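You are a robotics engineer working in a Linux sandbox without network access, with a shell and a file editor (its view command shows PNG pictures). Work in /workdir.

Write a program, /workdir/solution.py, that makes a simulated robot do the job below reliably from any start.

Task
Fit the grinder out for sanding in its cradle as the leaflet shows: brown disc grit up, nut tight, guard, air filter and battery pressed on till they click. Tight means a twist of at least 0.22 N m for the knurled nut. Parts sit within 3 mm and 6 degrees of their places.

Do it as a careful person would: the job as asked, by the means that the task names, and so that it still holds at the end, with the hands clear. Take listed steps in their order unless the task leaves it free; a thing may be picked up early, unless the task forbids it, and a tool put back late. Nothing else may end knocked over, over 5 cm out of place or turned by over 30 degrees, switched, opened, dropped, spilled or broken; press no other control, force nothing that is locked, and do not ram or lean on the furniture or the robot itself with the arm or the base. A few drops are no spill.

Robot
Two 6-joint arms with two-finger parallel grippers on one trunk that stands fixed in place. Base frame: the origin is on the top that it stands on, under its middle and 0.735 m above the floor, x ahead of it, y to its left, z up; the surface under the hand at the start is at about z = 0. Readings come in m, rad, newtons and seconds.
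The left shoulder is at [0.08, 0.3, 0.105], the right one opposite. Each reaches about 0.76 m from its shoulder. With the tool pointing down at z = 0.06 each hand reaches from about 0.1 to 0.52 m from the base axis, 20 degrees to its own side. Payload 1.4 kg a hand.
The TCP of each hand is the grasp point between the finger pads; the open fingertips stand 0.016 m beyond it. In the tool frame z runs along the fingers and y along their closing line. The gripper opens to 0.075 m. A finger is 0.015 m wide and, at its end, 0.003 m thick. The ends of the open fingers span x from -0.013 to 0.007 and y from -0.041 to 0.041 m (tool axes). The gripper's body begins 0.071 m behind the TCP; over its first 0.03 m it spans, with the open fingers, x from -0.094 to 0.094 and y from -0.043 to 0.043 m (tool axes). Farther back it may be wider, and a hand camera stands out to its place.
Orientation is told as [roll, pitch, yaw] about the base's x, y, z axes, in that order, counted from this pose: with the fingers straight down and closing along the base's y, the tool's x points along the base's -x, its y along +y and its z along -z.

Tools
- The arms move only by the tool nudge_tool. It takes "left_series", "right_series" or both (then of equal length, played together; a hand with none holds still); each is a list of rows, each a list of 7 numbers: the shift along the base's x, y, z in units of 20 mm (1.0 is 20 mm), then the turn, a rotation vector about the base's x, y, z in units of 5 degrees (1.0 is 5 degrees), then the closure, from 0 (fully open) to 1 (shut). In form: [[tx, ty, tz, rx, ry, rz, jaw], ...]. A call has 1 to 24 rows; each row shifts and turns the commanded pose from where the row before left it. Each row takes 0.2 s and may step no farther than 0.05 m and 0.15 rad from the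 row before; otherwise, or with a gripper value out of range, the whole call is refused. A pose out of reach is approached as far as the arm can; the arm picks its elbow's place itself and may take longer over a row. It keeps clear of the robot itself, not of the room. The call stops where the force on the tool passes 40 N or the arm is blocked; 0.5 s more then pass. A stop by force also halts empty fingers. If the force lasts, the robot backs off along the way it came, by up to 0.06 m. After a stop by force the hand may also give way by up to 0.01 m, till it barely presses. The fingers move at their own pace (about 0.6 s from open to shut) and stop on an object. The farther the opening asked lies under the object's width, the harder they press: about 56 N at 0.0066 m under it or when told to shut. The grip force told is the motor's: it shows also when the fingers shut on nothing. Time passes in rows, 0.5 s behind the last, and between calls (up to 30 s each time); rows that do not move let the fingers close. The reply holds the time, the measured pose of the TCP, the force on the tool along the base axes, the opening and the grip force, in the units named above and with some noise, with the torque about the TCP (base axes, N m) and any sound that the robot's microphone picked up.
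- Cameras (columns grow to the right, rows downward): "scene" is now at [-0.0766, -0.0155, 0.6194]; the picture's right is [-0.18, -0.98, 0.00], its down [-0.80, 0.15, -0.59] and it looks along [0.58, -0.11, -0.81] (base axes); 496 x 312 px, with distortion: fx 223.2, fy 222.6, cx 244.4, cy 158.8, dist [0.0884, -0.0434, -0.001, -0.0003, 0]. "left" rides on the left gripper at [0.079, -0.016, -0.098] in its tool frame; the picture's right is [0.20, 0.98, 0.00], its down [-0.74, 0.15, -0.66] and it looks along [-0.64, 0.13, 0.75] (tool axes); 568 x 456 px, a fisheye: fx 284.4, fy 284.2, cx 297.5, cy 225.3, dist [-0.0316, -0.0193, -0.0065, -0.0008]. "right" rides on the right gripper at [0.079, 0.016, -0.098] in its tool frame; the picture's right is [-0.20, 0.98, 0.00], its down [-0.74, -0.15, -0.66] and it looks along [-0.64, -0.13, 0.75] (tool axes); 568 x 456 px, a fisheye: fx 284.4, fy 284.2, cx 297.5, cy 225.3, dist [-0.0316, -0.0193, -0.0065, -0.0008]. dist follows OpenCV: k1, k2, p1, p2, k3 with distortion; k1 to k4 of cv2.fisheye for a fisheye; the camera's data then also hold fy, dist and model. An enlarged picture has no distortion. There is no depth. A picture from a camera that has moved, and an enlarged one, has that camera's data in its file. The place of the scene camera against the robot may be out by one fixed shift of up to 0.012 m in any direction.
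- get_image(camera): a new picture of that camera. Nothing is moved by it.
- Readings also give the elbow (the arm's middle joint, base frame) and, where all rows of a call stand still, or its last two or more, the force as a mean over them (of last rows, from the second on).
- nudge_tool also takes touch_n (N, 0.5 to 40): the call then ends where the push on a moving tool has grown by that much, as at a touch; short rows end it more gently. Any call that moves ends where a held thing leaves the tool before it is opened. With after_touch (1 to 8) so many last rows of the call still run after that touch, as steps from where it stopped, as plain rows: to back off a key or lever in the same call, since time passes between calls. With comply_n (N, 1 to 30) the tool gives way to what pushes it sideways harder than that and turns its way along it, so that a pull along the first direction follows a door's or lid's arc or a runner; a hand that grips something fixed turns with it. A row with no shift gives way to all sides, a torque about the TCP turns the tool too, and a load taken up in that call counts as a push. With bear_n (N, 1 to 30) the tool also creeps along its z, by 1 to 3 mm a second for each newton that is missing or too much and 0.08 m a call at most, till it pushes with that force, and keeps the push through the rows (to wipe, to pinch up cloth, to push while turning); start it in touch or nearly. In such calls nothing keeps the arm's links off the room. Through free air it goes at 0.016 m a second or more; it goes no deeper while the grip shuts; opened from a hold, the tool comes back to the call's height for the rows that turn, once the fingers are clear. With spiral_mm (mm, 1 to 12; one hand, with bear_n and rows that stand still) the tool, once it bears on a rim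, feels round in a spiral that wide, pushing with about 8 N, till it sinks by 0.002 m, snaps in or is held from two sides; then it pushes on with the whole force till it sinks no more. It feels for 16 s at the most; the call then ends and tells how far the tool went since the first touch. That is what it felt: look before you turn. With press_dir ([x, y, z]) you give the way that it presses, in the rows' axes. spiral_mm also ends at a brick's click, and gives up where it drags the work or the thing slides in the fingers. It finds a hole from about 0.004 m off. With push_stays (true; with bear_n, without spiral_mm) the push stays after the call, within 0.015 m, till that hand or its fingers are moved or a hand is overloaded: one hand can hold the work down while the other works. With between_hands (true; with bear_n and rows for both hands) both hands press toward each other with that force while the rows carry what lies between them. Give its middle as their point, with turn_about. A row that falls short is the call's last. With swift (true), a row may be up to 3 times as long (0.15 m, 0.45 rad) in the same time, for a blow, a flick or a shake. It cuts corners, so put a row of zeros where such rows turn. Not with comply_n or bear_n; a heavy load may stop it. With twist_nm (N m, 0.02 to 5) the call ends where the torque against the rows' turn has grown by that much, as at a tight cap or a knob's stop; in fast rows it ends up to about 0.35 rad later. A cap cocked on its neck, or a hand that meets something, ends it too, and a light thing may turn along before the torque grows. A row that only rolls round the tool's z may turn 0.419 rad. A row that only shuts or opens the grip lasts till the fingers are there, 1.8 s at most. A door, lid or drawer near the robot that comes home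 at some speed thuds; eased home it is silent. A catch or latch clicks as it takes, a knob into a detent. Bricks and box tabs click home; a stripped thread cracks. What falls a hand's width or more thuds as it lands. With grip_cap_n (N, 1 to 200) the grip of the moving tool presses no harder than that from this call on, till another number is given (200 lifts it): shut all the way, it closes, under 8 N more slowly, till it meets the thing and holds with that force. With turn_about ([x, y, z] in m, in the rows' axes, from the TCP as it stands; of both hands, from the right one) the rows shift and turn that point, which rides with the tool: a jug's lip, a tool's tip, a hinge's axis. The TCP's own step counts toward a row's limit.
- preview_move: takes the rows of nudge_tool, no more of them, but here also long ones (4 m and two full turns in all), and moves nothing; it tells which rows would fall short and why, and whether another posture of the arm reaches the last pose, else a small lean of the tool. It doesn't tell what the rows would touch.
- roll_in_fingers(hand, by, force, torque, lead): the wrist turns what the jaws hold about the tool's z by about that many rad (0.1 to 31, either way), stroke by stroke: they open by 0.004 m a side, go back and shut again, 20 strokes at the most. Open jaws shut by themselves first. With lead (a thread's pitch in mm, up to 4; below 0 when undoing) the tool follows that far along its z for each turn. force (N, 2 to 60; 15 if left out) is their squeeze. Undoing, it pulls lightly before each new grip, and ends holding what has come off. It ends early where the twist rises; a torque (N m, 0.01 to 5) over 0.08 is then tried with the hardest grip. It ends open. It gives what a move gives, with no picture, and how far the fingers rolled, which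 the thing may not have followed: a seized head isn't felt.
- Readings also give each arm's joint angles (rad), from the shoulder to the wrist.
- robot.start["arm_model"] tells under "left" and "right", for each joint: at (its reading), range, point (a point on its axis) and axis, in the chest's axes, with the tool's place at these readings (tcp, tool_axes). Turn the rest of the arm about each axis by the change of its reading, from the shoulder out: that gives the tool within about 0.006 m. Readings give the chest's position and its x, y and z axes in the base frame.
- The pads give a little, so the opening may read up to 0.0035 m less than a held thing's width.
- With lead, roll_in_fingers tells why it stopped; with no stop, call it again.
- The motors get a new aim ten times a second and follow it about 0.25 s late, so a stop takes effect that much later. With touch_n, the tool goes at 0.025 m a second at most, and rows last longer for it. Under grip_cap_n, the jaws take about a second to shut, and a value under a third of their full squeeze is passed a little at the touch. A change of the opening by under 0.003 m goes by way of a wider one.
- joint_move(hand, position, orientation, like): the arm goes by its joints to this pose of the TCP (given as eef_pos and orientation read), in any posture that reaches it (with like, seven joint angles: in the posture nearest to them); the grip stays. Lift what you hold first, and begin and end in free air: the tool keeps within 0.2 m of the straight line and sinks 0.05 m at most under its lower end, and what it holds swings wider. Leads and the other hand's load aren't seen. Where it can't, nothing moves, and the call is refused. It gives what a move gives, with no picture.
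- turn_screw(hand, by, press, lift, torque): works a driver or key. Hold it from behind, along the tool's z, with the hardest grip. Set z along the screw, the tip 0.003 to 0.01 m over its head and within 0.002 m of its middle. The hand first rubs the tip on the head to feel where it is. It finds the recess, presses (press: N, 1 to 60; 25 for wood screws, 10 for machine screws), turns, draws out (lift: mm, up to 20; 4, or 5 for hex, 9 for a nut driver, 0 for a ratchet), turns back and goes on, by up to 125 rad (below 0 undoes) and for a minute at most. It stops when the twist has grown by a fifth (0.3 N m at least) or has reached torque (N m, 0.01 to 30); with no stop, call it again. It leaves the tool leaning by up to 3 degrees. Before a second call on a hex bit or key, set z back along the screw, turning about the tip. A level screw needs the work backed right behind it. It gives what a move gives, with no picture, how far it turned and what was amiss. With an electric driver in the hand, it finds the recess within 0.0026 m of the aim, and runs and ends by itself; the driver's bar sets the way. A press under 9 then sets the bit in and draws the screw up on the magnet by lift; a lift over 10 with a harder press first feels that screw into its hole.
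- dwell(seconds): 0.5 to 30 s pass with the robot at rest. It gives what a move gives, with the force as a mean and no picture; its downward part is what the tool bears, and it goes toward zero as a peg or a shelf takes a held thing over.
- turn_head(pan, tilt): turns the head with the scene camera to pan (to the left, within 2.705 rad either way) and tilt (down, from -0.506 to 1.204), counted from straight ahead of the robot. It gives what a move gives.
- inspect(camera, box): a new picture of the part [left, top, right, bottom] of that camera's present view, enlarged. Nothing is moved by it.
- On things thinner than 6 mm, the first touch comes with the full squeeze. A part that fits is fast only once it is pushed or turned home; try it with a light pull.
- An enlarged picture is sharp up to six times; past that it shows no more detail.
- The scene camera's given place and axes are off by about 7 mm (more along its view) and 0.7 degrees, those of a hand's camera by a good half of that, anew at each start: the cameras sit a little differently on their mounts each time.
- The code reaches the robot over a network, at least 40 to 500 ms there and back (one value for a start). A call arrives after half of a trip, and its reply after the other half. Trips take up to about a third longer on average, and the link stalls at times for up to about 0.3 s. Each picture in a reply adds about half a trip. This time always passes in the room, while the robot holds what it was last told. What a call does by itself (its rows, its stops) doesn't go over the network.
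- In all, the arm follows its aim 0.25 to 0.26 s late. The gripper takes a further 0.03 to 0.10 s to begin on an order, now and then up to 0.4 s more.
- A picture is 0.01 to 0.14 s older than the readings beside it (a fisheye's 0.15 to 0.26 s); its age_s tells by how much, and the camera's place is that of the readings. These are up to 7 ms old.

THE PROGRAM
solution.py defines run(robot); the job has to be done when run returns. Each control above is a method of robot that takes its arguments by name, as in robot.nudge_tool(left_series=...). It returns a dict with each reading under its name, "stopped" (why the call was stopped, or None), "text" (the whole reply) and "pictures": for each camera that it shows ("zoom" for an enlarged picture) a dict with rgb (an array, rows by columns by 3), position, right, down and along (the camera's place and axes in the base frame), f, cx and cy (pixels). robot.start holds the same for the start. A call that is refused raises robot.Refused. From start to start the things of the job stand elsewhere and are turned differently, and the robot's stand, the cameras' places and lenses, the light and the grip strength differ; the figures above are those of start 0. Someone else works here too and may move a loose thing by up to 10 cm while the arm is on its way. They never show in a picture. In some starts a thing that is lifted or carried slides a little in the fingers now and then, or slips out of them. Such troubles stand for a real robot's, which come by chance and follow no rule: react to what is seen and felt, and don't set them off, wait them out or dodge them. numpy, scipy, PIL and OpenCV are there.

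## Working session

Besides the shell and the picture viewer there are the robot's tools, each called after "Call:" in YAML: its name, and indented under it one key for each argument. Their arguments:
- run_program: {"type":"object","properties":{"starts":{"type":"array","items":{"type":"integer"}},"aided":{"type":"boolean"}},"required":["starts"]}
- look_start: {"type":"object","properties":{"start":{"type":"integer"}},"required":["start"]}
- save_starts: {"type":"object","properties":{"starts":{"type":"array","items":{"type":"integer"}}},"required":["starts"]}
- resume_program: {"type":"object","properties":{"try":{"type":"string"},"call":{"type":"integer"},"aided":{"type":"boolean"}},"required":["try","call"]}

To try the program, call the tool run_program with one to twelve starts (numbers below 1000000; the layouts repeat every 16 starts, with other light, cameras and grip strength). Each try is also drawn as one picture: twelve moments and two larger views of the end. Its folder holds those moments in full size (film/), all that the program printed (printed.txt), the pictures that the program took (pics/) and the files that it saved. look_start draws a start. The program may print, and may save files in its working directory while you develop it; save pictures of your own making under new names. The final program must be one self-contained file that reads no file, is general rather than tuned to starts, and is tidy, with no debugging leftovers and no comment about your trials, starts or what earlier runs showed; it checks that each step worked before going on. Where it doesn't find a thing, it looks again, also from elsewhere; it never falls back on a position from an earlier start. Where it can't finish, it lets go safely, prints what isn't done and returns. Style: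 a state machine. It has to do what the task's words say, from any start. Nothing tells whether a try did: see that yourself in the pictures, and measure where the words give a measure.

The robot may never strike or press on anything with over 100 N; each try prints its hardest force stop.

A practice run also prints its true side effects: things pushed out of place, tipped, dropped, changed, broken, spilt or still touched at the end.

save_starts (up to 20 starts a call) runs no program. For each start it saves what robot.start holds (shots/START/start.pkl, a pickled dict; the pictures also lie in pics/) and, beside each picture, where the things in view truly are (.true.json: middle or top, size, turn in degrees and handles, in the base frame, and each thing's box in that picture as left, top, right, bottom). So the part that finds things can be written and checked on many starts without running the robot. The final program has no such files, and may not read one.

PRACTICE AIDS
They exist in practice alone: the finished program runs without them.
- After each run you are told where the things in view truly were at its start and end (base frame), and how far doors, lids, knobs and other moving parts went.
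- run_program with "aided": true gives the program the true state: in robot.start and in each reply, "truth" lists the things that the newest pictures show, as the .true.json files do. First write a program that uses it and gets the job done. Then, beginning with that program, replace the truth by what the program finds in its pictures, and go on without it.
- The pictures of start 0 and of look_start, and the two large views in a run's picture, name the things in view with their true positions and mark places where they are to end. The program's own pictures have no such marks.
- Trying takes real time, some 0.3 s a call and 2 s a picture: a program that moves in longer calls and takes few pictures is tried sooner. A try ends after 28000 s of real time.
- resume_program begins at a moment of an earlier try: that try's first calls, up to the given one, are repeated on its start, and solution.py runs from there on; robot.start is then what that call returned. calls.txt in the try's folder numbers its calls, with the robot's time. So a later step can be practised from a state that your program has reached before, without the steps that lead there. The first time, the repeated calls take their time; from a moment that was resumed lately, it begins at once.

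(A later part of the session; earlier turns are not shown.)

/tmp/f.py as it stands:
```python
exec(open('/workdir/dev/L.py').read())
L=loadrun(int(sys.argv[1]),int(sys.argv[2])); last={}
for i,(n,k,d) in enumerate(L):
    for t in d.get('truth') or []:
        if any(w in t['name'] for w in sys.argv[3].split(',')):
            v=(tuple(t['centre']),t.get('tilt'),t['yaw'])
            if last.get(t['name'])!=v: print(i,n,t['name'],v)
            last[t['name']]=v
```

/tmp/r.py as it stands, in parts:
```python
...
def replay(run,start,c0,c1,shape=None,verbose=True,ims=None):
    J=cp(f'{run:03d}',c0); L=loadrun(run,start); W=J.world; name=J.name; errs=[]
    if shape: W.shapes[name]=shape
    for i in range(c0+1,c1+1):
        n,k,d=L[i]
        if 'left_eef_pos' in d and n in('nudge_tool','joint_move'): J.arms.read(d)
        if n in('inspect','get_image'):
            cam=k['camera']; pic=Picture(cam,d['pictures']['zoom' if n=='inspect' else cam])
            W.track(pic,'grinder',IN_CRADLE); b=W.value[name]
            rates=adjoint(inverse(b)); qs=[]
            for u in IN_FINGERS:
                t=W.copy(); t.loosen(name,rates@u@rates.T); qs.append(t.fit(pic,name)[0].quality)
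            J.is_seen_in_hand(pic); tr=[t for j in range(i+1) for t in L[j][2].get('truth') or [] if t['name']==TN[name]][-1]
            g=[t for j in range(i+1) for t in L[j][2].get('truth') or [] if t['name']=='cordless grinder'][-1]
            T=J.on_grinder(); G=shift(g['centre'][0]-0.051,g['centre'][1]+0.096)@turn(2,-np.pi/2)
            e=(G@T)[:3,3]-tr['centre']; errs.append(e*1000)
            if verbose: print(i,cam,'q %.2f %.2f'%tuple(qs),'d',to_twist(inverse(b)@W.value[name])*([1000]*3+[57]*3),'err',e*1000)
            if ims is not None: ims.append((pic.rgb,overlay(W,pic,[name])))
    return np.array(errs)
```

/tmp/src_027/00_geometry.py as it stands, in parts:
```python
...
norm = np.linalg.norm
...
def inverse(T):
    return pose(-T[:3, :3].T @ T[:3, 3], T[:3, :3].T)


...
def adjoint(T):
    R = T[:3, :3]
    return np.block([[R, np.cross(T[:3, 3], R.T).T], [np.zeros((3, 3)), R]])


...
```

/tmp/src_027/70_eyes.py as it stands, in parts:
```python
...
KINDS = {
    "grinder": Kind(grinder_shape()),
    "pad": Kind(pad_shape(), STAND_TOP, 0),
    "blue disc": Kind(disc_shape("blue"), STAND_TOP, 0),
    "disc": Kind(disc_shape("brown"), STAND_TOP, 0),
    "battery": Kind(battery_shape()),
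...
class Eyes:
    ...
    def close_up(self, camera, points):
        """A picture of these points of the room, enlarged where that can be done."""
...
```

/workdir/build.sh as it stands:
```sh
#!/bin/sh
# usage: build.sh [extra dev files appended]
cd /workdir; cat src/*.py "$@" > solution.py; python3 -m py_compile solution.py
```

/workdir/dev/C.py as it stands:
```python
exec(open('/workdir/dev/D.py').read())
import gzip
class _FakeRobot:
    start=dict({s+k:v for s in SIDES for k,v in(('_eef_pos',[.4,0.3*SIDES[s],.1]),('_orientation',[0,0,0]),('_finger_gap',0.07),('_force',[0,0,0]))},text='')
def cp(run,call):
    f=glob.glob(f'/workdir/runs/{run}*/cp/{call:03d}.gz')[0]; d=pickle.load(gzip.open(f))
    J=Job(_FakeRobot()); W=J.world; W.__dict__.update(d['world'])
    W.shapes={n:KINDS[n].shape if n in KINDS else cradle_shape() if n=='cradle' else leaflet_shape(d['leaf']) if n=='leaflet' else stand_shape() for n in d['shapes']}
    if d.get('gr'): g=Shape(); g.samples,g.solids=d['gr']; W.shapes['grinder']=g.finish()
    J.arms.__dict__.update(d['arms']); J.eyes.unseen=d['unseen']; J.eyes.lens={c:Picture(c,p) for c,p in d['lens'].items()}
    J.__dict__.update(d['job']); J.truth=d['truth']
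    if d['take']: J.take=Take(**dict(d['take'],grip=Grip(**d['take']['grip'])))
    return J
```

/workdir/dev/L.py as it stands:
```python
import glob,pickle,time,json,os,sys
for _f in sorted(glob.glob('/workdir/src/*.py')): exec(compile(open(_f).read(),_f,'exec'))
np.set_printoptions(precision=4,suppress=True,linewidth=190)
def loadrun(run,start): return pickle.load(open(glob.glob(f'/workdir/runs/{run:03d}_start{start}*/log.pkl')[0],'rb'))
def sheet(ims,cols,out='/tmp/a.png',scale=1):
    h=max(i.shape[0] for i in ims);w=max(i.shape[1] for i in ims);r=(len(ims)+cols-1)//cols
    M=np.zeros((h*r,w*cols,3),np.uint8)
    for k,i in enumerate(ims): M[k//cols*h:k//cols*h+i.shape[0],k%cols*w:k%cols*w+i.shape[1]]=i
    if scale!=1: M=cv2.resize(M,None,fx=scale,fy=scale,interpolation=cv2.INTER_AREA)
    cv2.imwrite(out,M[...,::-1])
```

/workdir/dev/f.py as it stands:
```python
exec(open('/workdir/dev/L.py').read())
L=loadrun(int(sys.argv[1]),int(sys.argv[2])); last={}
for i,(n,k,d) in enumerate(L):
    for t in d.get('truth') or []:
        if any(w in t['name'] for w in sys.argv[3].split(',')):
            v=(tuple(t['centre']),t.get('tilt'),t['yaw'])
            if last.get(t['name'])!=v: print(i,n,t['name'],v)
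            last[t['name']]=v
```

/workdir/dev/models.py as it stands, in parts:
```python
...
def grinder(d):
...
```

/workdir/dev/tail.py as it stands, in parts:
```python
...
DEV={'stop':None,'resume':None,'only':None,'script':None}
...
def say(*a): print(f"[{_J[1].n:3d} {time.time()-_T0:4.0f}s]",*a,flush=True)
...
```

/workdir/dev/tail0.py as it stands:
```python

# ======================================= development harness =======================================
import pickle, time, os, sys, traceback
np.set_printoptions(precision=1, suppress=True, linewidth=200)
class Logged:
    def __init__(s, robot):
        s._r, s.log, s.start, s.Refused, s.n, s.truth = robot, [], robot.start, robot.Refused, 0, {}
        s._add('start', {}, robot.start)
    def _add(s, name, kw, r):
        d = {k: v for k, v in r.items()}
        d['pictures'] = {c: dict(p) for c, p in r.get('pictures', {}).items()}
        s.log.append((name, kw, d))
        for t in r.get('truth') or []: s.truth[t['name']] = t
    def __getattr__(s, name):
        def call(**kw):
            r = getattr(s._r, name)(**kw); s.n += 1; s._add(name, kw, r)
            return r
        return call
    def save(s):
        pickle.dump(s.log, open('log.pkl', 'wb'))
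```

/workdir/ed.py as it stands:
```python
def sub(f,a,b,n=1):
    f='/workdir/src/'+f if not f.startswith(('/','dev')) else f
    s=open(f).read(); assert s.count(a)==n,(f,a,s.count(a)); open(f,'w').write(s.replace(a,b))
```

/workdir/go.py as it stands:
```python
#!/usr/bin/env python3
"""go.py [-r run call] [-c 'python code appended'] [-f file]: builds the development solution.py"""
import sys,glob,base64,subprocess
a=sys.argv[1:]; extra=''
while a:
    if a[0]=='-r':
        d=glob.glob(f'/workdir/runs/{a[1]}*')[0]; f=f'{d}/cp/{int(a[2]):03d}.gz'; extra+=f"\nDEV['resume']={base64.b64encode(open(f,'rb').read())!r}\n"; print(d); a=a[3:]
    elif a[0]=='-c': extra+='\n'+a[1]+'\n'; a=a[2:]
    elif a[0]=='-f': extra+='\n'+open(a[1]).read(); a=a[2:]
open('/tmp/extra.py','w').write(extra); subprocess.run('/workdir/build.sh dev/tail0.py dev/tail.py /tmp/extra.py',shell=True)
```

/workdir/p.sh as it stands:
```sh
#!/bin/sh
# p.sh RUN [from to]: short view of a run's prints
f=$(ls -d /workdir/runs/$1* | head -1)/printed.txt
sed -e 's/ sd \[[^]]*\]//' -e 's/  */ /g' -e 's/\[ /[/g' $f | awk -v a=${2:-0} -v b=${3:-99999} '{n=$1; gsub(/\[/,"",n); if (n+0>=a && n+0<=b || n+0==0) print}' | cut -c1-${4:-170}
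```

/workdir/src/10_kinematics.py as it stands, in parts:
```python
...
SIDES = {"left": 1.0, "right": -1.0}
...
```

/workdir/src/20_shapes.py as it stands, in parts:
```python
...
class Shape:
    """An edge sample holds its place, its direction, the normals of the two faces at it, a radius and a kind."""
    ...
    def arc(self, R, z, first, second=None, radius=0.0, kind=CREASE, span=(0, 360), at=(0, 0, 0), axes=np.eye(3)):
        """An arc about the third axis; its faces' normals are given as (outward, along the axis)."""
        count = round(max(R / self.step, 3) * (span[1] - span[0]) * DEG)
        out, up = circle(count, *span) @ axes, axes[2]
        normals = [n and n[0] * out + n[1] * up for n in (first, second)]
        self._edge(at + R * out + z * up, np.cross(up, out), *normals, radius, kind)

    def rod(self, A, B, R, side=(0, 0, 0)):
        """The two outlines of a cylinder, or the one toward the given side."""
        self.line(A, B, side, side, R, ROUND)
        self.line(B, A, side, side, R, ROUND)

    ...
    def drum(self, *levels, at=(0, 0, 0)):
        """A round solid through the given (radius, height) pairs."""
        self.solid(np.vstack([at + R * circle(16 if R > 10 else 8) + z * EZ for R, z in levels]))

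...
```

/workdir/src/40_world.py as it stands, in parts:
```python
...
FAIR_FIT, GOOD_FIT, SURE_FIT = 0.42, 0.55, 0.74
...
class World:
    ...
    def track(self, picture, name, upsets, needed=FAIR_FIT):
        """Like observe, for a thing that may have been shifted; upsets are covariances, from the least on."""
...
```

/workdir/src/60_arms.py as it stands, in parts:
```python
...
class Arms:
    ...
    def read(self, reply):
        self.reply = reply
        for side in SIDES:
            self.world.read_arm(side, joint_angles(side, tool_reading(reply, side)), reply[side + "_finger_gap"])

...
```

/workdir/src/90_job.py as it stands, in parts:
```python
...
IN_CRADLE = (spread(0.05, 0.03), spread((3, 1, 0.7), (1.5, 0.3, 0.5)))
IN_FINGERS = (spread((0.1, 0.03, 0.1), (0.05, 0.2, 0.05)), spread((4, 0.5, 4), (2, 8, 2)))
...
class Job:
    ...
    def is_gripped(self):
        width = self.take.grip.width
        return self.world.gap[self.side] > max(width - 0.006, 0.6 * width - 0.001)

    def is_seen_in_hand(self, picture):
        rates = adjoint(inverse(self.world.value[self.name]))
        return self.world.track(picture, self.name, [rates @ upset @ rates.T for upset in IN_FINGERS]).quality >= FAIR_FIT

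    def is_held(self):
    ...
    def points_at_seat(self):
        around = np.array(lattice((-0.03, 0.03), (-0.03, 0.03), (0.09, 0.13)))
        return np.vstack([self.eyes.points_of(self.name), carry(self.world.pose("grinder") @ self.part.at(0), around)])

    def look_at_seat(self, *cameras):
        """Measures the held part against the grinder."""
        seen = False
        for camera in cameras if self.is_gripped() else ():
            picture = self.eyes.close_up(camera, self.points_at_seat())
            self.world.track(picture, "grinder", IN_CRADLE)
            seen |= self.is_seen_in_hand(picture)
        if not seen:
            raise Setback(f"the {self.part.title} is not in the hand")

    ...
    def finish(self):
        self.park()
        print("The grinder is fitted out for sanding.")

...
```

View /tmp/a.png

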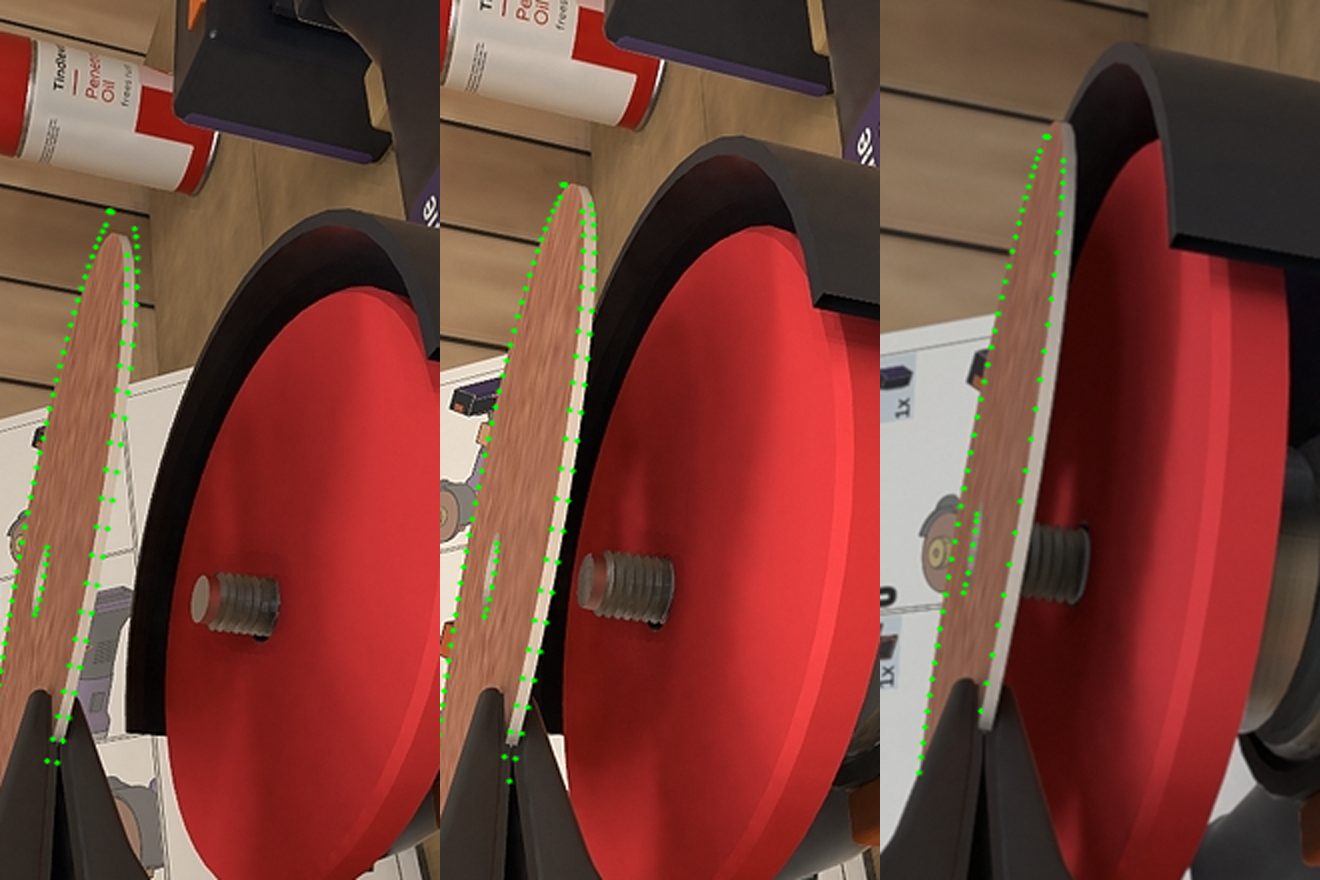

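```bash
cd /workdir; cat > /tmp/e.py <<'E'
from ed import sub
sub('90_job.py','''    def is_seen_in_hand(self, picture):
        rates = adjoint(inverse(self.world.value[self.name]))
        return self.world.track(picture, self.name, [rates @ upset @ rates.T for upset in IN_FINGERS]).quality >= FAIR_FIT
''','''    def is_seen_in_hand(self, picture, upsets=IN_FINGERS):
        rates = adjoint(inverse(self.world.value[self.name]))
        return self.world.track(picture, self.name, [rates @ upset @ rates.T for upset in upsets]).quality >= FAIR_FIT
''')
sub('90_job.py','''        """Measures the held part against the grinder."""
        seen = False
        for camera in cameras if self.is_gripped() else ():
            picture = self.eyes.close_up(camera, self.points_at_seat())
            self.world.track(picture, "grinder", IN_CRADLE)
            seen |= self.is_seen_in_hand(picture)
''','''        """Measures the held part against the grinder. A hand sees its disc edge-on, so the scene camera has the say."""
        seen, flat = False, KINDS[self.name].level
        for camera in ((self.side, "scene") if flat else cameras) if self.is_gripped() else ():
            picture = self.eyes.close_up(camera, self.points_at_seat())
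            self.world.track(picture, "grinder", IN_CRADLE)
            seen |= self.is_seen_in_hand(picture, IN_FINGERS[:1] if flat and camera in SIDES else IN_FINGERS)
''')
E
python3 /tmp/e.py; sed -i 's/J.is_seen_in_hand(pic);/J.is_seen_in_hand(pic,IN_FINGERS[:1] if KINDS[name].level and cam in SIDES else IN_FINGERS);/' /tmp/r.py; cp /tmp/r.py dev/replay.py
cat > /tmp/a.py <<'E'
exec(open('/tmp/r.py').read())
def ds(t,R,rods,hole):
    s=Shape()
    s.arc(R,t,(0,1),(1,0)); s.arc(R,0,(0,-1),(1,0))
    for _ in range(rods): s.rod((0,0,0.3),(0,0,t-0.3),R)
    if hole: s.arc(hole,t,(0,1),(-1,0))
    s.drum((50,0),(50,1)); return s.finish()
S=[(25,4,141,153),(26,5,140,154),(27,6,135,146),(30,1,148,162)]
for nm,sh in (('old',None),('1.2',ds(1.2,49.9,1,5.6)),('1.2 nohole',ds(1.2,49.9,1,0))):
    print(nm)
    for a in S:
        e=replay(*a,shape=sh,verbose=False); print('  ',a,norm((e-np.median(e,0)*0)[:,:2],axis=1),e.mean(0))
replay(30,1,111,128)
E
python3 /tmp/a.py
```

```text
old
   (25, 4, 141, 153) [0.9 0.4 1.  0.1 1.  0.5 0.9] [ 0.1  0.1 -0.5]
   (26, 5, 140, 154) [1.4 0.5 0.3 0.7 0.5 1.  0.6] [-0.3  0.1  0.7]
   (27, 6, 135, 146) [1.6 1.4 0.6 0.6 0.2 0.3 0.3] [-0.   0.1  0.1]
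   (30, 1, 148, 162) [1.4 1.4 1.6 1.4 1.4 0.7 1.2 0.8 0.5] [-1.   0.1  0.4]
1.2
   (25, 4, 141, 153) [0.5 0.6 0.9 0.3 1.  0.7 0.6] [-0.1  0.2 -0.6]
   (26, 5, 140, 154) [0.9 0.4 0.3 0.7 0.4 0.9 2.2] [-0.4  0.   0.8]
   (27, 6, 135, 146) [1.3 1.1 1.7 1.1 0.7 0.4 0.6] [-0.9 -0.3  0.1]
   (30, 1, 148, 162) [0.8 1.3 1.5 1.3 1.4 0.7 1.8 1.  0.3] [-1.1  0.1  0.3]
1.2 nohole
   (25, 4, 141, 153) [0.4 0.6 1.  0.4 1.  0.7 0.6] [-0.1  0.2 -0.6]
   (26, 5, 140, 154) [1.  0.4 0.3 0.7 0.5 0.9 2.2] [-0.4  0.   0.7]
   (27, 6, 135, 146) [1.4 1.1 1.6 1.2 0.5 0.2 1.9] [-1.1 -0.2  0.3]
   (30, 1, 148, 162) [0.9 1.4 1.6 1.3 1.5 0.8 1.8 1.  0.3] [-1.1  0.1  0.3]
113 scene q 0.79 0.81 d [ 0.3  0.8 -0.1  0.   0.1  0.7] err [-0.1 -0.1 -8.9]
114 left q 0.66 0.70 d [ 0.1  0.  -0.   0.  -0.1  0. ] err [-0.1 -0.1 -9.1]
116 left q 0.67 0.69 d [ 0.1  0.1 -0.1  0.  -0.   0. ] err [ 0.2  0.1 -8. ]
117 scene q 0.74 0.81 d [ 0.3 -1.1 -0.1 -0.2  0.1 -0.3] err [-1.1 -0.3 -8.4]
122 left q 0.68 0.75 d [-0.   0.  -0.1  0.   0.1 -0.2] err [-1.8 -0.3 -9.3]
124 left q 0.61 0.71 d [-0.1 -0.2 -0.2  0.   0.2 -0. ] err [-1.1  0.1 -9.6]
125 scene q 0.74 0.80 d [-0.1  1.1 -0.1  0.1  0.1  0.7] err [-0.2  0.2 -9.4]
127 left q 0.66 0.70 d [-0.1  0.  -0.1  0.1  0.2  0. ] err [-1.2 -0.6 -9.8]
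128 scene q 0.83 0.83 d [-0.2  0.4  0.   0.1  0.   0.5] err [-0.7 -0.4 -9.7]
```

```bash
cd /workdir; ./go.py -c "DEV['skip']=1; DEV['setbacks']=4; DEV['turns']=0.3"
```

```text
(no output)
```

Call:
run_program:
  starts: [3]
  aided: true

```text
start 3: the program ran to its end; ended at 830 s after 329 calls; force stops 0; side effects: none; picture: runs/031_start3/film.png
truly, at the start (base frame, m): steel flange middle [0.451, 0.125, 0.004], turned -169.0 degrees; red backing pad middle [0.28, 0.24, 0.069], turned -90.0 degrees; brown sanding disc middle [0.42, 0.24, 0.061], turned -90.0 degrees; black guard middle [0.168, -0.156, 0.027], turned 80.0 degrees; knurled nut middle [0.463, 0.047, 0.007], turned 98.0 degrees; orange air filter middle [0.128, 0.039, 0.022], turned 142.0 degrees; battery pack middle [0.427, -0.332, 0.05], turned -32.0 degrees; blue sanding disc middle [0.36, 0.37, 0.061], turned -90.0 degrees; cordless grinder middle [0.411, -0.006, 0.096], turned -90.0 degrees; torch middle [0.67, 0.44, 0.022], turned -102.0 degrees; lid middle [0.67, -0.47, 0.153], turned -80.0 degrees; leaflet middle [0.666, 0.095, 0.133], turned -91.0 degrees; penetrating oil can middle [0.67, -0.47, 0.081], turned -80.0 degrees
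truly, at the end (base frame, m): red backing pad middle [0.359, 0.089, 0.143], turned -88.0 degrees; brown sanding disc middle [0.358, 0.09, 0.153], turned -134.0 degrees; black guard middle [0.359, 0.078, 0.132], turned -89.0 degrees; knurled nut middle [0.359, 0.09, 0.168], turned -97.0 degrees; orange air filter middle [0.359, -0.062, 0.08], turned 90.0 degrees; battery pack middle [0.359, -0.152, 0.078], turned -90.0 degrees; blue sanding disc middle [0.36, 0.37, 0.061], turned -90.0 degrees; lid middle [0.67, -0.47, 0.153], turned -80.0 degrees; penetrating oil can middle [0.67, -0.47, 0.081], turned -80.0 degrees
43.5 F [ 3.3  0.9 -1.3]
[313  937s]   settle miss [ 1.6  0.4 -0.3]
[314  942s]   settle miss [0.3 0.4 0.9]
[315  945s]     track right grinder q0.73 n191 d [0.2 0.7 0. ] [ 0.1 -0.   0. ]
[315  945s]     track right battery q0.70 n226 d [-0.  -0.1  0. ] [-0.1  0.   0. ]
[315  945s]   seat  off [-0.6 -0.6 76. ] sd [0.2 0.4 0.4] lean 0.2 yaw 0.0 TRUE [ 359. -151.  153.] z103 tilt 0 yaw -89.0 gap 43.5 F [4.8 1.6 1.9]
[315  945s] == insert ['battery'] right  off [-0.6 -0.6 76. ] sd [0.2 0.4 0.4] lean 0.2 yaw 0.0 TRUE [ 359. -151.  153.] z103 tilt 0 yaw -89.0 gap 43.5 F [4.8 1.6 1.9]
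[317  955s]     track right grinder q0.72 n160 d [-0.5  0.7  0.5] [0.1 0.1 0. ]
[317  956s]     track right battery q0.69 n216 d [-0. -0. -0.] [-0.  0.  0.]
[318  958s]     track scene grinder q0.73 n251 d [-0.  -0.1 -0. ] [ 0.  0. -0.]
[318  958s]     track scene battery q0.69 n104 d [ 0.1  0.  -0. ] [ 0.2 -0.   0. ]
[318  958s]   seat  off [ 0.4 -0.  60. ] sd [0.1 0.4 0.3] lean 0.3 yaw -0.1 TRUE [ 359. -152.  137.] z87 tilt 1 yaw -89.0 gap 43.5 F [ 5.6  1.3 -0.4]
[321  984s]     track right grinder q0.65 n187 d [ 1.6  2.5 -0.3] [ 0.2 -0.1 -0.2]
[321  984s]     track right battery q0.64 n197 d [-0.  -0.1  0.1] [-0.1 -0.   0.1]
[322  989s]     track scene grinder q0.77 n258 d [-0. -0.  0.] [ 0. -0.  0.]
[322  989s]     track scene battery q0.68 n39 d [-0.1  0.8 -0.1] [ 0.3 -0.   0.1]
[322  989s]   seat  off [-0.   0.6  2.6] sd [0.2 0.4 0.3] lean 0.3 yaw -0.1 TRUE [ 359. -152.   80.] z29 tilt 1 yaw -90.0 gap 43.5 F [4.  2.7 0.6]
[322  989s] == press ['battery'] right  off [-0.   0.6  2.6] sd [0.2 0.4 0.3] lean 0.3 yaw -0.1 TRUE [ 359. -152.   80.] z29 tilt 1 yaw -90.0 gap 43.5 F [4.  2.7 0.6]
[324  999s]   PLAY None ['heard: snap']
[325 1004s] == release ['battery'] right  off [-0.7  0.9  1.5] sd [0.8 0.9 0.6] lean 0.5 yaw -0.2 TRUE [ 359. -152.   78.] z28 tilt 0 yaw -90.0 gap 43.5 F [2.9 1.7 0.3]
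[327 1010s] == verify ['battery'] right  off [-0.7  0.9  1.5] sd [0.8 0.9 0.6] lean 0.5 yaw -0.2 TRUE [ 359. -152.   78.] z28 tilt 0 yaw -90.0 gap 57.5 F [ 1.6 -1.3 -3.5]
[329 1014s]     track scene grinder q0.76 n275 d [-0.  -0.   0.1] [ 0. -0. -0.]
[329 1015s]     track scene battery q0.77 n163 d [0.6 0.3 1.2] [ 0.1 -0.1 -0.1]
[329 1015s]   on_seat ('scene', 0.028) True  off [0.6 0.3 1.2] sd [0.3 0.5 0.8] lean 0.1 yaw -0.1 TRUE [ 359. -152.   78.] z28 tilt 0 yaw -90.0 gap 57.5 F [-1.2  2.1 -5.6]
[329 1015s]   verified
[329 1015s] == finish [] right 
The grinder is fitted out for sanding.
```

Call:
run_program:
  starts: [8]
  aided: true

```text
start 8: the program ran to its end; ended at 801 s after 319 calls; force stops 0; side effects: none; picture: runs/032_start8/film.png
truly, at the start (base frame, m): steel flange middle [0.245, 0.145, 0.004], turned -68.0 degrees; red backing pad middle [0.28, 0.24, 0.069], turned -90.0 degrees; brown sanding disc middle [0.42, 0.24, 0.061], turned -90.0 degrees; black guard middle [0.256, -0.237, 0.027], turned -147.0 degrees; knurled nut middle [0.486, 0.088, 0.007], turned 169.0 degrees; orange air filter middle [0.385, -0.252, 0.022], turned 146.0 degrees; battery pack middle [0.515, -0.236, 0.05], turned 176.0 degrees; blue sanding disc middle [0.36, 0.37, 0.061], turned -90.0 degrees; cordless grinder middle [0.411, -0.006, 0.096], turned -90.0 degrees; torch middle [0.67, 0.44, 0.022], turned -102.0 degrees; lid middle [0.67, -0.47, 0.153], turned -80.0 degrees; penetrating oil can middle [0.67, -0.47, 0.081], turned -80.0 degrees; leaflet middle [0.661, -0.019, 0.133], turned -89.0 degrees
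truly, at the end (base frame, m): red backing pad middle [0.358, 0.083, 0.144], turned 13.0 degrees; brown sanding disc middle [0.358, 0.083, 0.153], turned -111.0 degrees; black guard middle [0.359, 0.071, 0.132], turned -90.0 degrees; knurled nut middle [0.329, 0.092, 0.159], turned 169.0 degrees; orange air filter middle [0.359, -0.069, 0.08], turned -90.0 degrees; battery pack middle [0.36, -0.159, 0.078], turned -90.0 degrees; blue sanding disc middle [0.36, 0.37, 0.061], turned -90.0 degrees; lid middle [0.67, -0.47, 0.153], turned -80.0 degrees; penetrating oil can middle [0.67, -0.47, 0.081], turned -80.0 degrees
  settle miss [-1.2 -0.8  0.8]
[303  978s]   settle miss [-1.1  0.2  1.8]
[304  986s]   settle miss [-1.5  0.8  2.4]
[305  989s]     track right grinder q0.73 n99 d [ 0.2 -2.5 -0.2] [-0.5 -0.1 -0.1]
[305  989s]     track right battery q0.85 n96 d [0.1 0.  0. ] [ 0. -0.  0.]
[305  989s]   seat  off [-1.1  0.4 77.5] sd [0.5 0.2 0.5] lean 0.5 yaw 0.4 TRUE [ 359. -157.  155.] z104 tilt 1 yaw -89.0 gap 61.7 F [ 4.2  0.2 -0.5]
[305  989s] == insert ['battery'] right  off [-1.1  0.4 77.5] sd [0.5 0.2 0.5] lean 0.5 yaw 0.4 TRUE [ 359. -157.  155.] z104 tilt 1 yaw -89.0 gap 61.7 F [ 4.2  0.2 -0.5]
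[307 1000s]     track right grinder q0.60 n77 d [ 1.   2.6 -0.3] [ 0.4 -0.1 -0. ]
[307 1000s]     track right battery q0.77 n94 d [ 0.6 -0.2  0.1] [-0.  -0.3  0. ]
[308 1004s]     track scene grinder q0.73 n160 d [ 0.1 -0.1 -0.2] [0.1 0.  0.1]
[308 1004s]     track scene battery q0.71 n200 d [-0.4 -0.1 -0.3] [-0.   0.2 -0. ]
[308 1004s]   seat  off [ 0.3  1.  57.5] sd [0.2 0.2 0.3] lean 0.2 yaw -0.2 TRUE [ 360. -159.  134.] z84 tilt 0 yaw -90.0 gap 61.7 F [ 4.5 -1.4  0. ]
[311 1028s]     track right grinder q0.00 n0 d [0. 0. 0.] [0. 0. 0.]
[311 1028s]     track right battery q0.81 n94 d [ 0.4 -0.   0. ] [ 0.  -0.2  0. ]
[312 1031s]     track scene grinder q0.76 n264 d [ 0.1 -0.1 -0.1] [-0.  -0.1 -0. ]
[312 1031s]     track scene battery q0.75 n142 d [-1.3  0.2  0.4] [0.  0.4 0.1]
[312 1031s]   seat  off [0.5 1.6 1.1] sd [0.3 0.5 0.5] lean 0.2 yaw 0.1 TRUE [ 360. -159.   79.] z29 tilt 0 yaw -90.0 gap 61.7 F [ 2.1 -1.5  3.4]
[312 1032s] == press ['battery'] right  off [0.5 1.6 1.1] sd [0.3 0.5 0.5] lean 0.2 yaw 0.1 TRUE [ 360. -159.   79.] z29 tilt 0 yaw -90.0 gap 61.7 F [ 2.1 -1.5  3.4]
[314 1044s]   PLAY None ['heard: snap']
[315 1050s] == release ['battery'] right  off [0.5 1.  0. ] sd [0.6 0.9 0.7] lean 0.4 yaw 0.1 TRUE [ 359. -159.   78.] z28 tilt 0 yaw -90.0 gap 61.7 F [ 1.3 -0.8  4.4]
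[317 1058s] == verify ['battery'] right  off [0.5 1.  0. ] sd [0.6 0.9 0.7] lean 0.4 yaw 0.1 TRUE [ 360. -159.   78.] z28 tilt 0 yaw -90.0 gap 75.2 F [ 0.2  1.3 -2.1]
[319 1064s]     track scene grinder q0.75 n265 d [ 0.  -0.1  0. ] [-0. -0. -0.]
[319 1064s]     track scene battery q0.76 n163 d [0.4 0.4 0.6] [-0.   0.1 -0.1]
[319 1064s]   on_seat ('scene', 0.028) True  off [0.3 0.3 0.7] sd [0.3 0.5 0.8] lean 0.1 yaw -0.1 TRUE [ 360. -159.   78.] z28 tilt 0 yaw -90.0 gap 75.2 F [ 0.4 -0.3 -2.9]
[319 1064s]   verified
[319 1064s] == finish [] right 
The grinder is fitted out for sanding.
```

```bash
cd /workdir; cat > s.sh <<'E'
#!/bin/sh
# s.sh RUN: only the notable events
grep -h "SETBACK\|PLAY\|GIVE\|verified\|Traceback\|Error\|== drag\|== set_aside\|  take \|== take_stock\|Not done\|fitted out" /workdir/runs/$1*/printed.txt | sed -e 's/  */ /g' -e 's/\[ /[/g' -e 's/ F \[.*//' -e 's/; the commanded.*//' -e 's/ sd \[[^]]*\]//' | grep -v "PLAY None ..heard: snap..$" | cut -c1-${2:-150}
E
chmod +x s.sh; ./s.sh 031; echo; ./s.sh 032
```

```text
[25 82s] SETBACK the guard is no longer where it was
[25 82s] == take_stock ['guard'] right TRUE [147. -111. 27.] z0 tilt 0 yaw 85.0 gap 24.4
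[36 118s] take right shift 0.76 miss [0.6 1.4 3.4]
[39 126s] == set_aside ['guard'] right TRUE [144. -112. 80.] z50 tilt 2 yaw 83.0 gap 3.3
[52 166s] take right direct 0.86 miss [0.2 0.4 2.5]
[79 224s] verified
[81 245s] SETBACK the steel flange is no longer where it was
[81 245s] == take_stock ['flange'] left TRUE [451. 125. 4.] z0 tilt 0 yaw -169.0 gap 0.0
[94 292s] take left shift 0.57 miss [-0.6 0.8 -3.5]
[94 292s] == drag ['flange'] left TRUE [451. 125. 4.] z0 tilt 0 yaw -169.0 gap 0.0
[100 309s] SETBACK the steel flange has less room than it seemed
[100 309s] == take_stock ['flange'] left TRUE [470. 141. 4.] z0 tilt 0 yaw -171.0 gap 54.1
[108 332s] SETBACK the steel flange is no longer where it was
[108 332s] == take_stock ['flange'] left TRUE [470. 141. 4.] z0 tilt 0 yaw -171.0 gap 54.4
[121 373s] SETBACK the steel flange has less room than it seemed
[121 373s] == take_stock ['flange'] left TRUE [470. 141. 4.] z0 tilt 0 yaw -171.0 gap 54.1
[130 394s] take left direct 0.53 miss [0.3 1.6 -1.7]
[152 453s] verified
[158 468s] take left direct 0.47 miss [-1.6 0.6 -0.7]
[185 539s] verified
[192 557s] take left direct 0.28 miss [-0.3 2.3 1.4]
[217 620s] verified
[225 641s] take right direct 0.62 miss [0.5 -0.9 -1.4]
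[270 785s] take right direct 0.72 miss [0.2 -0.5 1.9]
[296 883s] verified
[303 904s] take right direct 0.53 miss [0.3 -0.6 1.4]
[329 1015s] verified
The grinder is fitted out for sanding.

[27 78s] take left direct 0.89 miss [2.2 0.2 2.2]
[56 144s] verified
[63 161s] take left direct 1.10 miss [-0. 1.5 0.3]
[84 210s] verified
[90 227s] take left direct 0.45 miss [0.4 -1.5 -0.7]
[117 286s] verified
[124 304s] take left direct 0.28 miss [-0.7 -0.9 -0.6]
[147 363s] verified
[154 381s] take left direct 0.45 miss [-1.3 1.2 -1.4]
[157 390s] SETBACK no clear way was found
[157 390s] == take_stock ['nut'] left TRUE [486. 115. 48.] z40 tilt 1 yaw 168.0 gap 38.3
[178 490s] SETBACK the knurled nut does not go on
[178 490s] == take_stock ['nut'] left off [1.8 2.2 9.8] lean 0.7 yaw -180.0 TRUE [360. 88. 172.] z164 tilt 2 yaw 166.0 gap 38.1
[202 584s] SETBACK the hand does not get to its place
[202 584s] == take_stock ['nut'] left off [-0.1 0.2 9.5] lean 0.9 yaw -180.0 TRUE [359. 89. 172.] z165 tilt 0 yaw 166.0 gap 56.2
[229 670s] take right direct 0.73 miss [0.9 0.2 2.3]
[253 748s] verified
[259 762s] take right direct 0.77 miss [1. -0.1 1.6]
[291 915s] SETBACK the battery did not click
[291 915s] == take_stock ['battery'] right off [1. 0.3 2.1] lean 0.5 yaw -0.7 TRUE [359. -154. 83.] z33 tilt 1 yaw -90.0 gap 61.7
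[293 938s] PLAY None ['heard: pop']
[319 1064s] verified
The grinder is fitted out for sanding.
```

```bash
cd /workdir; ./p.sh 032 147 226 170 | grep -v "observe\|^Setback\|^\[0 "; python3 /tmp/f.py 32 8 "cordless" | head -40
```

```text
[147 362s] track scene grinder q0.65 n287 d [0. -0. 0.] [0. -0. 0.]
[147 363s] track scene disc q0.58 n38 d [-0.2 -0.3 -2.6] [-0.5 1.1 0. ]
[147 363s] on_seat ('scene', 0.1519) True off [-0. -0.4 -2.6] lean 1.2 yaw 30.0 TRUE [363. 84. 163.] z148 tilt 14 yaw -134.0 gap 4.5 F [-3.1 -2.8 -6.8]
[147 363s] verified
[147 363s] == find ['nut'] left TRUE [486. 88. 7.] z0 tilt 0 yaw 169.0 gap 4.5 F [-3.1 -2.8 -6.8]
[147 363s] == approach ['nut'] left TRUE [486. 88. 7.] z0 tilt 0 yaw 169.0 gap 4.5 F [-3.1 -2.8 -6.8]
[150 371s] track left nut q0.71 n63 d [0.1 0. -0.1] [-0. 0.1 -0. ]
[150 371s] == close_in ['nut'] left TRUE [486. 88. 7.] z0 tilt 0 yaw 169.0 gap 55.8 F [0.3 0.5 1.8]
[152 376s] track left nut q0.56 n68 d [0.3 -0.7 0.5] [-0.1 -0.1 -0.1]
[153 378s] settle miss [1.5 0.4 0.7]
[154 381s] take left direct 0.45 miss [-1.3 1.2 -1.4]
[154 381s] == grasp ['nut'] left TRUE [486. 88. 7.] z0 tilt 0 yaw 169.0 gap 55.7 F [1.5 3.1 6.9]
[155 383s] == lift ['nut'] left TRUE [488. 87. 7.] z0 tilt 0 yaw 169.0 gap 38.3 F [0.7 1.8 5.2]
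[157 388s] track left nut q0.75 n113 d [-0.4 0.5 -4.4] [-0.7 -0. -0.1]
[157 388s] == carry ['nut'] left TRUE [486. 115. 48.] z40 tilt 1 yaw 168.0 gap 38.3 F [2.1 -1.2 -4.3]
[157 390s] SETBACK no clear way was found
[157 390s] == take_stock ['nut'] left TRUE [486. 115. 48.] z40 tilt 1 yaw 168.0 gap 38.3 F [2.1 -1.2 -4.3]
[158 394s] track left nut q0.75 n112 d [-0.1 -0. 0. ] [-0.2 0.5 -0. ]
[159 398s] == carry ['nut'] left TRUE [485. 120. 59.] z51 tilt 2 yaw 169.0 gap 38.3 F [-0.2 -0.2 -6.1]
[162 415s] track scene grinder q0.59 n345 d [0. -0. 0.] [-0. -0. 0.]
[162 416s] track scene nut q0.72 n78 d [-1.8 -0.9 1.5] [1.2 1.8 -0. ]
[163 418s] track left grinder q0.17 n37 d [0. 0. 0.] [0. 0. 0.]
[163 418s] track left nut q0.75 n131 d [-1.8 0. -2.5] [-0.2 0.9 -0.1]
[163 418s] seat off [5.5 -0.3 37.5] lean 2.5 yaw 179.1 TRUE [360. 86. 200.] z193 tilt 1 yaw 166.0 gap 38.1 F [0.5 0.8 1.2]
[163 418s] == align ['nut'] left off [5.5 -0.3 37.5] lean 2.5 yaw 179.1 TRUE [360. 86. 200.] z193 tilt 1 yaw 166.0 gap 38.1 F [0.5 0.8 1.2]
[165 423s] track left grinder q0.24 n50 d [0. 0. 0.] [0. 0. 0.]
[165 424s] track left nut q0.73 n132 d [0. 0. 0.1] [-0.1 -0.1 -0. ]
[166 426s] track scene grinder q0.57 n323 d [0. 0. 0.] [-0. -0. 0.]
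[166 426s] track scene nut q0.74 n79 d [2.1 -1.5 0.3] [-0.1 -0. 0.4]
[166 426s] seat off [-2. 2. 25.5] lean 0.3 yaw -179.1 TRUE [361. 92. 187.] z179 tilt 3 yaw 167.0 gap 38.1 F [4.6 -0.6 2.2]
[167 429s] settle miss [1.8 1.5 -1.2]
[168 433s] settle miss [-0.5 0.4 -0.1]
[169 435s] track left grinder q0.37 n24 d [0. 0. 0.] [0. 0. 0.]
[169 435s] track left nut q0.74 n132 d [-0.1 -0. -0. ] [-0.1 0.1 -0. ]
[169 435s] seat off [-0.4 -0.6 15.9] lean 0.4 yaw 179.9 TRUE [359. 90. 178.] z170 tilt 3 yaw 166.0 gap 38.1 F [6.3 0.1 1.1]
[169 435s] == insert ['nut'] left off [-0.4 -0.6 15.9] lean 0.4 yaw 179.9 TRUE [359. 90. 178.] z170 tilt 3 yaw 166.0 gap 38.1 F [6.3 0.1 1.1]
[171 443s] track left grinder q0.18 n87 d [0. 0. 0.] [0. 0. 0.]
[171 443s] track left nut q0.74 n133 d [-0. 0. -0.] [0. -0. -0.]
[172 446s] track scene grinder q0.56 n317 d [0. -0. -0.] [-0. -0. 0.]
[172 447s] track scene nut q0.74 n82 d [0.8 -1.1 0.3] [0.1 -0.4 0.2]
[172 447s] seat off [-0.1 0.7 10.2] lean 0.5 yaw -179.7 TRUE [359. 90. 172.] z164 tilt 3 yaw 166.0 gap 38.1 F [5.7 0.8 2.7]
[174 461s] track left grinder q0.18 n24 d [0. 0. 0.] [0. 0. 0.]
[174 461s] track left nut q0.74 n132 d [-0. -0. -0.] [-0. 0.1 -0. ]
[175 466s] track scene grinder q0.53 n317 d [0. -0. 0.] [-0. 0. 0.]
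[175 466s] track scene nut q0.69 n91 d [-1.3 0.5 -0. ] [0.1 -0.1 -0.3]
[175 466s] seat off [2.2 -0.3 9.8] lean 0.8 yaw 179.8 TRUE [358. 87. 172.] z164 tilt 2 yaw 166.0 gap 38.1 F [5.1 -2.3 1.7]
[177 485s] track left grinder q0.25 n23 d [0. 0. 0.] [0. 0. 0.]
[177 485s] track left nut q0.74 n132 d [0.1 0. 0. ] [-0. 0. -0.]
[178 490s] track scene grinder q0.55 n320 d [0. 0. 0.] [-0. -0. 0.]
[178 490s] track scene nut q0.70 n89 d [0. -0.1 -0. ] [0. -0.2 -0.1]
[178 490s] seat off [1.8 2.2 9.8] lean 0.7 yaw -180.0 TRUE [360. 88. 172.] z164 tilt 2 yaw 166.0 gap 38.1 F [5. -1.7 2. ]
[178 490s] SETBACK the knurled nut does not go on
[178 490s] == take_stock ['nut'] left off [1.8 2.2 9.8] lean 0.7 yaw -180.0 TRUE [360. 88. 172.] z164 tilt 2 yaw 166.0 gap 38.1 F [5. -1.7 2. ]
[179 495s] track left nut q0.76 n132 d [-0. 0. 0.] [-0. 0.1 -0. ]
[180 502s] == carry ['nut'] left off [1.5 1.8 32.4] lean 1.2 yaw -179.9 TRUE [360. 88. 195.] z187 tilt 2 yaw 166.0 gap 38.1 F [-6.1 -0.3 -4.5]
[182 506s] track scene grinder q0.52 n363 d [0. -0. 0.] [-0. 0. -0.]
[182 506s] track scene nut q0.71 n86 d [-0. -0.3 0.3] [-0. -0. 0.]
[183 509s] track left grinder q0.23 n69 d [0. 0. 0.] [0. 0. 0.]
[183 509s] track left nut q0.73 n132 d [-0. 0. -0.] [-0. 0. -0.]
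[183 509s] seat off [0.3 0.6 39.3] lean 0.5 yaw -179.9 TRUE [359. 89. 202.] z194 tilt 2 yaw 166.0 gap 38.1 F [-5.5 -0.6 -5.6]
[183 509s] == align ['nut'] left off [0.3 0.6 39.3] lean 0.5 yaw -179.9 TRUE [359. 89. 202.] z194 tilt 2 yaw 166.0 gap 38.1 F [-5.5 -0.6 -5.6]
[185 516s] track left grinder q0.19 n38 d [0. 0. 0.] [0. 0. 0.]
[185 516s] track left nut q0.72 n132 d [-0. -0. -0.] [-0. 0. -0.]
[186 518s] track scene grinder q0.49 n319 d [-0. 0. 0.] [-0. 0. 0.]
[186 519s] track scene nut q0.68 n88 d [-0.2 -0.3 0.4] [-0.1 -0.1 -0.1]
[186 519s] seat off [-0.2 -0.4 25.4] lean 0.1 yaw -180.0 TRUE [358. 90. 187.] z180 tilt 2 yaw 166.0 gap 38.1 F [2.2 -1.3 -0.4]
[187 523s] settle miss [0.8 0.6 -0. ]
[188 527s] settle miss [-0.3 -0.1 -0.1]
[189 529s] track left grinder q0.25 n26 d [0. 0. 0.] [0. 0. 0.]
[189 529s] track left nut q0.73 n132 d [0. -0. 0.] [-0. 0.1 -0. ]
[189 529s] seat off [0.2 -0.4 15.9] lean 0.3 yaw -179.8 TRUE [359. 89. 178.] z170 tilt 2 yaw 166.0 gap 38.1 F [6.1 -1.4 2.6]
[189 529s] == insert ['nut'] left off [0.2 -0.4 15.9] lean 0.3 yaw -179.8 TRUE [359. 89. 178.] z170 tilt 2 yaw 166.0 gap 38.1 F [6.1 -1.4 2.6]
[191 538s] track left grinder q0.26 n21 d [0. 0. 0.] [0. 0. 0.]
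[191 538s] track left nut q0.73 n132 d [-0. -0. -0.] [-0. 0.1 0. ]
[192 544s] track scene grinder q0.54 n319 d [0. -0. 0.] [0. 0. -0.]
[192 545s] track scene nut q0.74 n86 d [-0.1 -0.5 0.3] [-0. -0.1 -0. ]
[192 545s] seat off [0.1 0.7 9.8] lean 0.8 yaw 179.9 TRUE [359. 89. 172.] z164 tilt 2 yaw 166.0 gap 38.1 F [4.5 -1.3 3.6]
[192 545s] == release ['nut'] left off [0.1 0.7 9.8] lean 0.8 yaw 179.9 TRUE [359. 89. 172.] z164 tilt 2 yaw 166.0 gap 38.1 F [4.5 -1.3 3.6]
[194 554s] == reach_nut ['nut'] left off [0.1 0.7 9.8] lean 0.8 yaw 179.9 TRUE [359. 90. 172.] z165 tilt 0 yaw 166.0 gap 52.1 F [-5. -0.5 -3.4]
[197 561s] track left grinder q0.42 n278 d [0. 0. 0.] [0. 0. 0.]
[197 562s] track left nut q0.72 n122 d [1.5 -1.5 1.9] [0.8 0.3 0.3]
[197 562s] on_seat ('left', np.float64(0.161)) True off [-0.2 0.3 9.5] lean 1.0 yaw -180.0 TRUE [359. 90. 172.] z165 tilt 0 yaw 166.0 gap 56.2 F [-0.2 -0.5 2.7]
[199 566s] track left grinder q0.41 n259 d [0. 0. 0.] [0. 0. 0.]
[199 566s] track left nut q0.73 n119 d [0.5 -0.7 1.8] [0.7 0.4 0.1]
[199 566s] on_seat ('left', np.float64(0.161)) True off [-0.1 0.2 9.5] lean 0.9 yaw -180.0 TRUE [359. 90. 172.] z165 tilt 0 yaw 166.0 gap 56.2 F [-1. 0.1 1.6]
[200 571s] settle miss [0.7 1.9 5.1]
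[201 577s] settle miss [0.2 1.1 4.7]
[202 584s] settle miss [0.5 1.1 4.4]
[202 584s] SETBACK the hand does not get to its place
[202 584s] == take_stock ['nut'] left off [-0.1 0.2 9.5] lean 0.9 yaw -180.0 TRUE [359. 89. 172.] z165 tilt 0 yaw 166.0 gap 56.2 F [2.7 -2.7 8.6]
[205 594s] == reach_nut ['nut'] left off [-0.1 0.2 9.5] lean 0.9 yaw -180.0 TRUE [359. 89. 172.] z165 tilt 0 yaw 167.0 gap 61.2 F [5. -3.7 3.7]
[208 599s] track left grinder q0.40 n279 d [0. 0. 0.] [0. 0. 0.]
[208 599s] track left nut q0.74 n123 d [0.6 -1.3 2. ] [0.8 0.1 0.2]
[208 599s] on_seat ('left', np.float64(0.161)) True off [-0.1 0.2 9.5] lean 1.0 yaw -179.9 TRUE [359. 89. 172.] z165 tilt 0 yaw 167.0 gap 56.2 F [-0.6 -0.6 -3.2]
[210 603s] track left grinder q0.43 n253 d [0.4 0.8 0.3] [0.1 -0.1 0.1]
[210 603s] track left nut q0.74 n119 d [-0.3 -0.4 2.7] [0.8 0. 0. ]
[210 603s] on_seat ('left', np.float64(0.161)) True off [0.2 0.4 10.7] lean 0.8 yaw -180.0 TRUE [359. 89. 172.] z165 tilt 0 yaw 167.0 gap 56.2 F [0.1 -0.9 3.3]
[211 607s] settle miss [-2.7 -1.2 4.3]
[212 611s] settle miss [-1.3 -1.1 4.2]
[213 615s] settle miss [-0.1 -0.6 3.8]
[213 616s] == screw ['nut'] left off [0.2 0.4 10.7] lean 0.8 yaw -180.0 TRUE [360. 89. 173.] z161 tilt 10 yaw 168.0 gap 56.2 F [1.5 -3.8 8.7]
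[215 629s] twist 0.14 raw 0.08 hand [-3.1 -0.7 162.9] off [0.2 0.4 10.7] lean 0.8 yaw -180.0 TRUE [359. 95. 172.] z159 tilt 13 yaw 49.0 gap 38.7 F [-7.6 1.3 2.3]
[217 639s] == screw ['nut'] left off [0. 0. 10.3] lean 0.0 yaw -0.0 TRUE [353. 93. 171.] z156 tilt 18 yaw 166.0 gap 55.6 F [-5.5 5.3 3.7]
[220 652s] == find ['filter'] left TRUE [385. -252. 22.] z0 tilt 0 yaw 146.0 gap 64.7 F [5.3 -4.4 4. ]
[220 652s] == approach ['filter'] left TRUE [385. -252. 22.] z0 tilt 0 yaw 146.0 gap 64.7 F [5.3 -4.4 4. ]
[223 659s] track right filter q0.85 n118 d [-0.2 0.1 -0.2] [-0. 0.1 0.1]
[223 659s] == close_in ['filter'] right TRUE [385. -252. 22.] z0 tilt 0 yaw 146.0 gap 75.1 F [-0.1 -0.9 2.6]
[225 663s] track right filter q0.80 n126 d [-0.2 0.3 0.1] [-0.2 -0.1 0. ]
[226 665s] settle miss [-0.8 1.6 -2.7]
The grinder is fitted out for sanding.
0 start cordless grinder ((0.411, -0.006, 0.096), 0, -90.0)
50 nudge_tool cordless grinder ((0.411, -0.006, 0.096), 1, -90.0)
52 nudge_tool cordless grinder ((0.411, -0.006, 0.096), 0, -90.0)
213 nudge_tool cordless grinder ((0.412, -0.006, 0.096), 1, -90.0)
214 nudge_tool cordless grinder ((0.411, -0.006, 0.096), 1, -90.0)
215 nudge_tool cordless grinder ((0.411, -0.006, 0.096), 0, -90.0)
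216 nudge_tool cordless grinder ((0.41, -0.006, 0.096), 0, -90.0)
217 nudge_tool cordless grinder ((0.412, -0.006, 0.095), 2, -90.0)
219 nudge_tool cordless grinder ((0.41, -0.006, 0.096), 0, -90.0)
280 inspect cordless grinder ((0.41, -0.007, 0.096), 0, -90.0)
284 nudge_tool cordless grinder ((0.411, -0.007, 0.096), 0, -90.0)
289 nudge_tool cordless grinder ((0.41, -0.008, 0.098), 1, -90.0)
292 inspect cordless grinder ((0.41, -0.009, 0.098), 1, -90.0)
293 nudge_tool cordless grinder ((0.413, -0.01, 0.104), 7, -89.0)
294 nudge_tool cordless grinder ((0.41, -0.013, 0.096), 0, -90.0)
```

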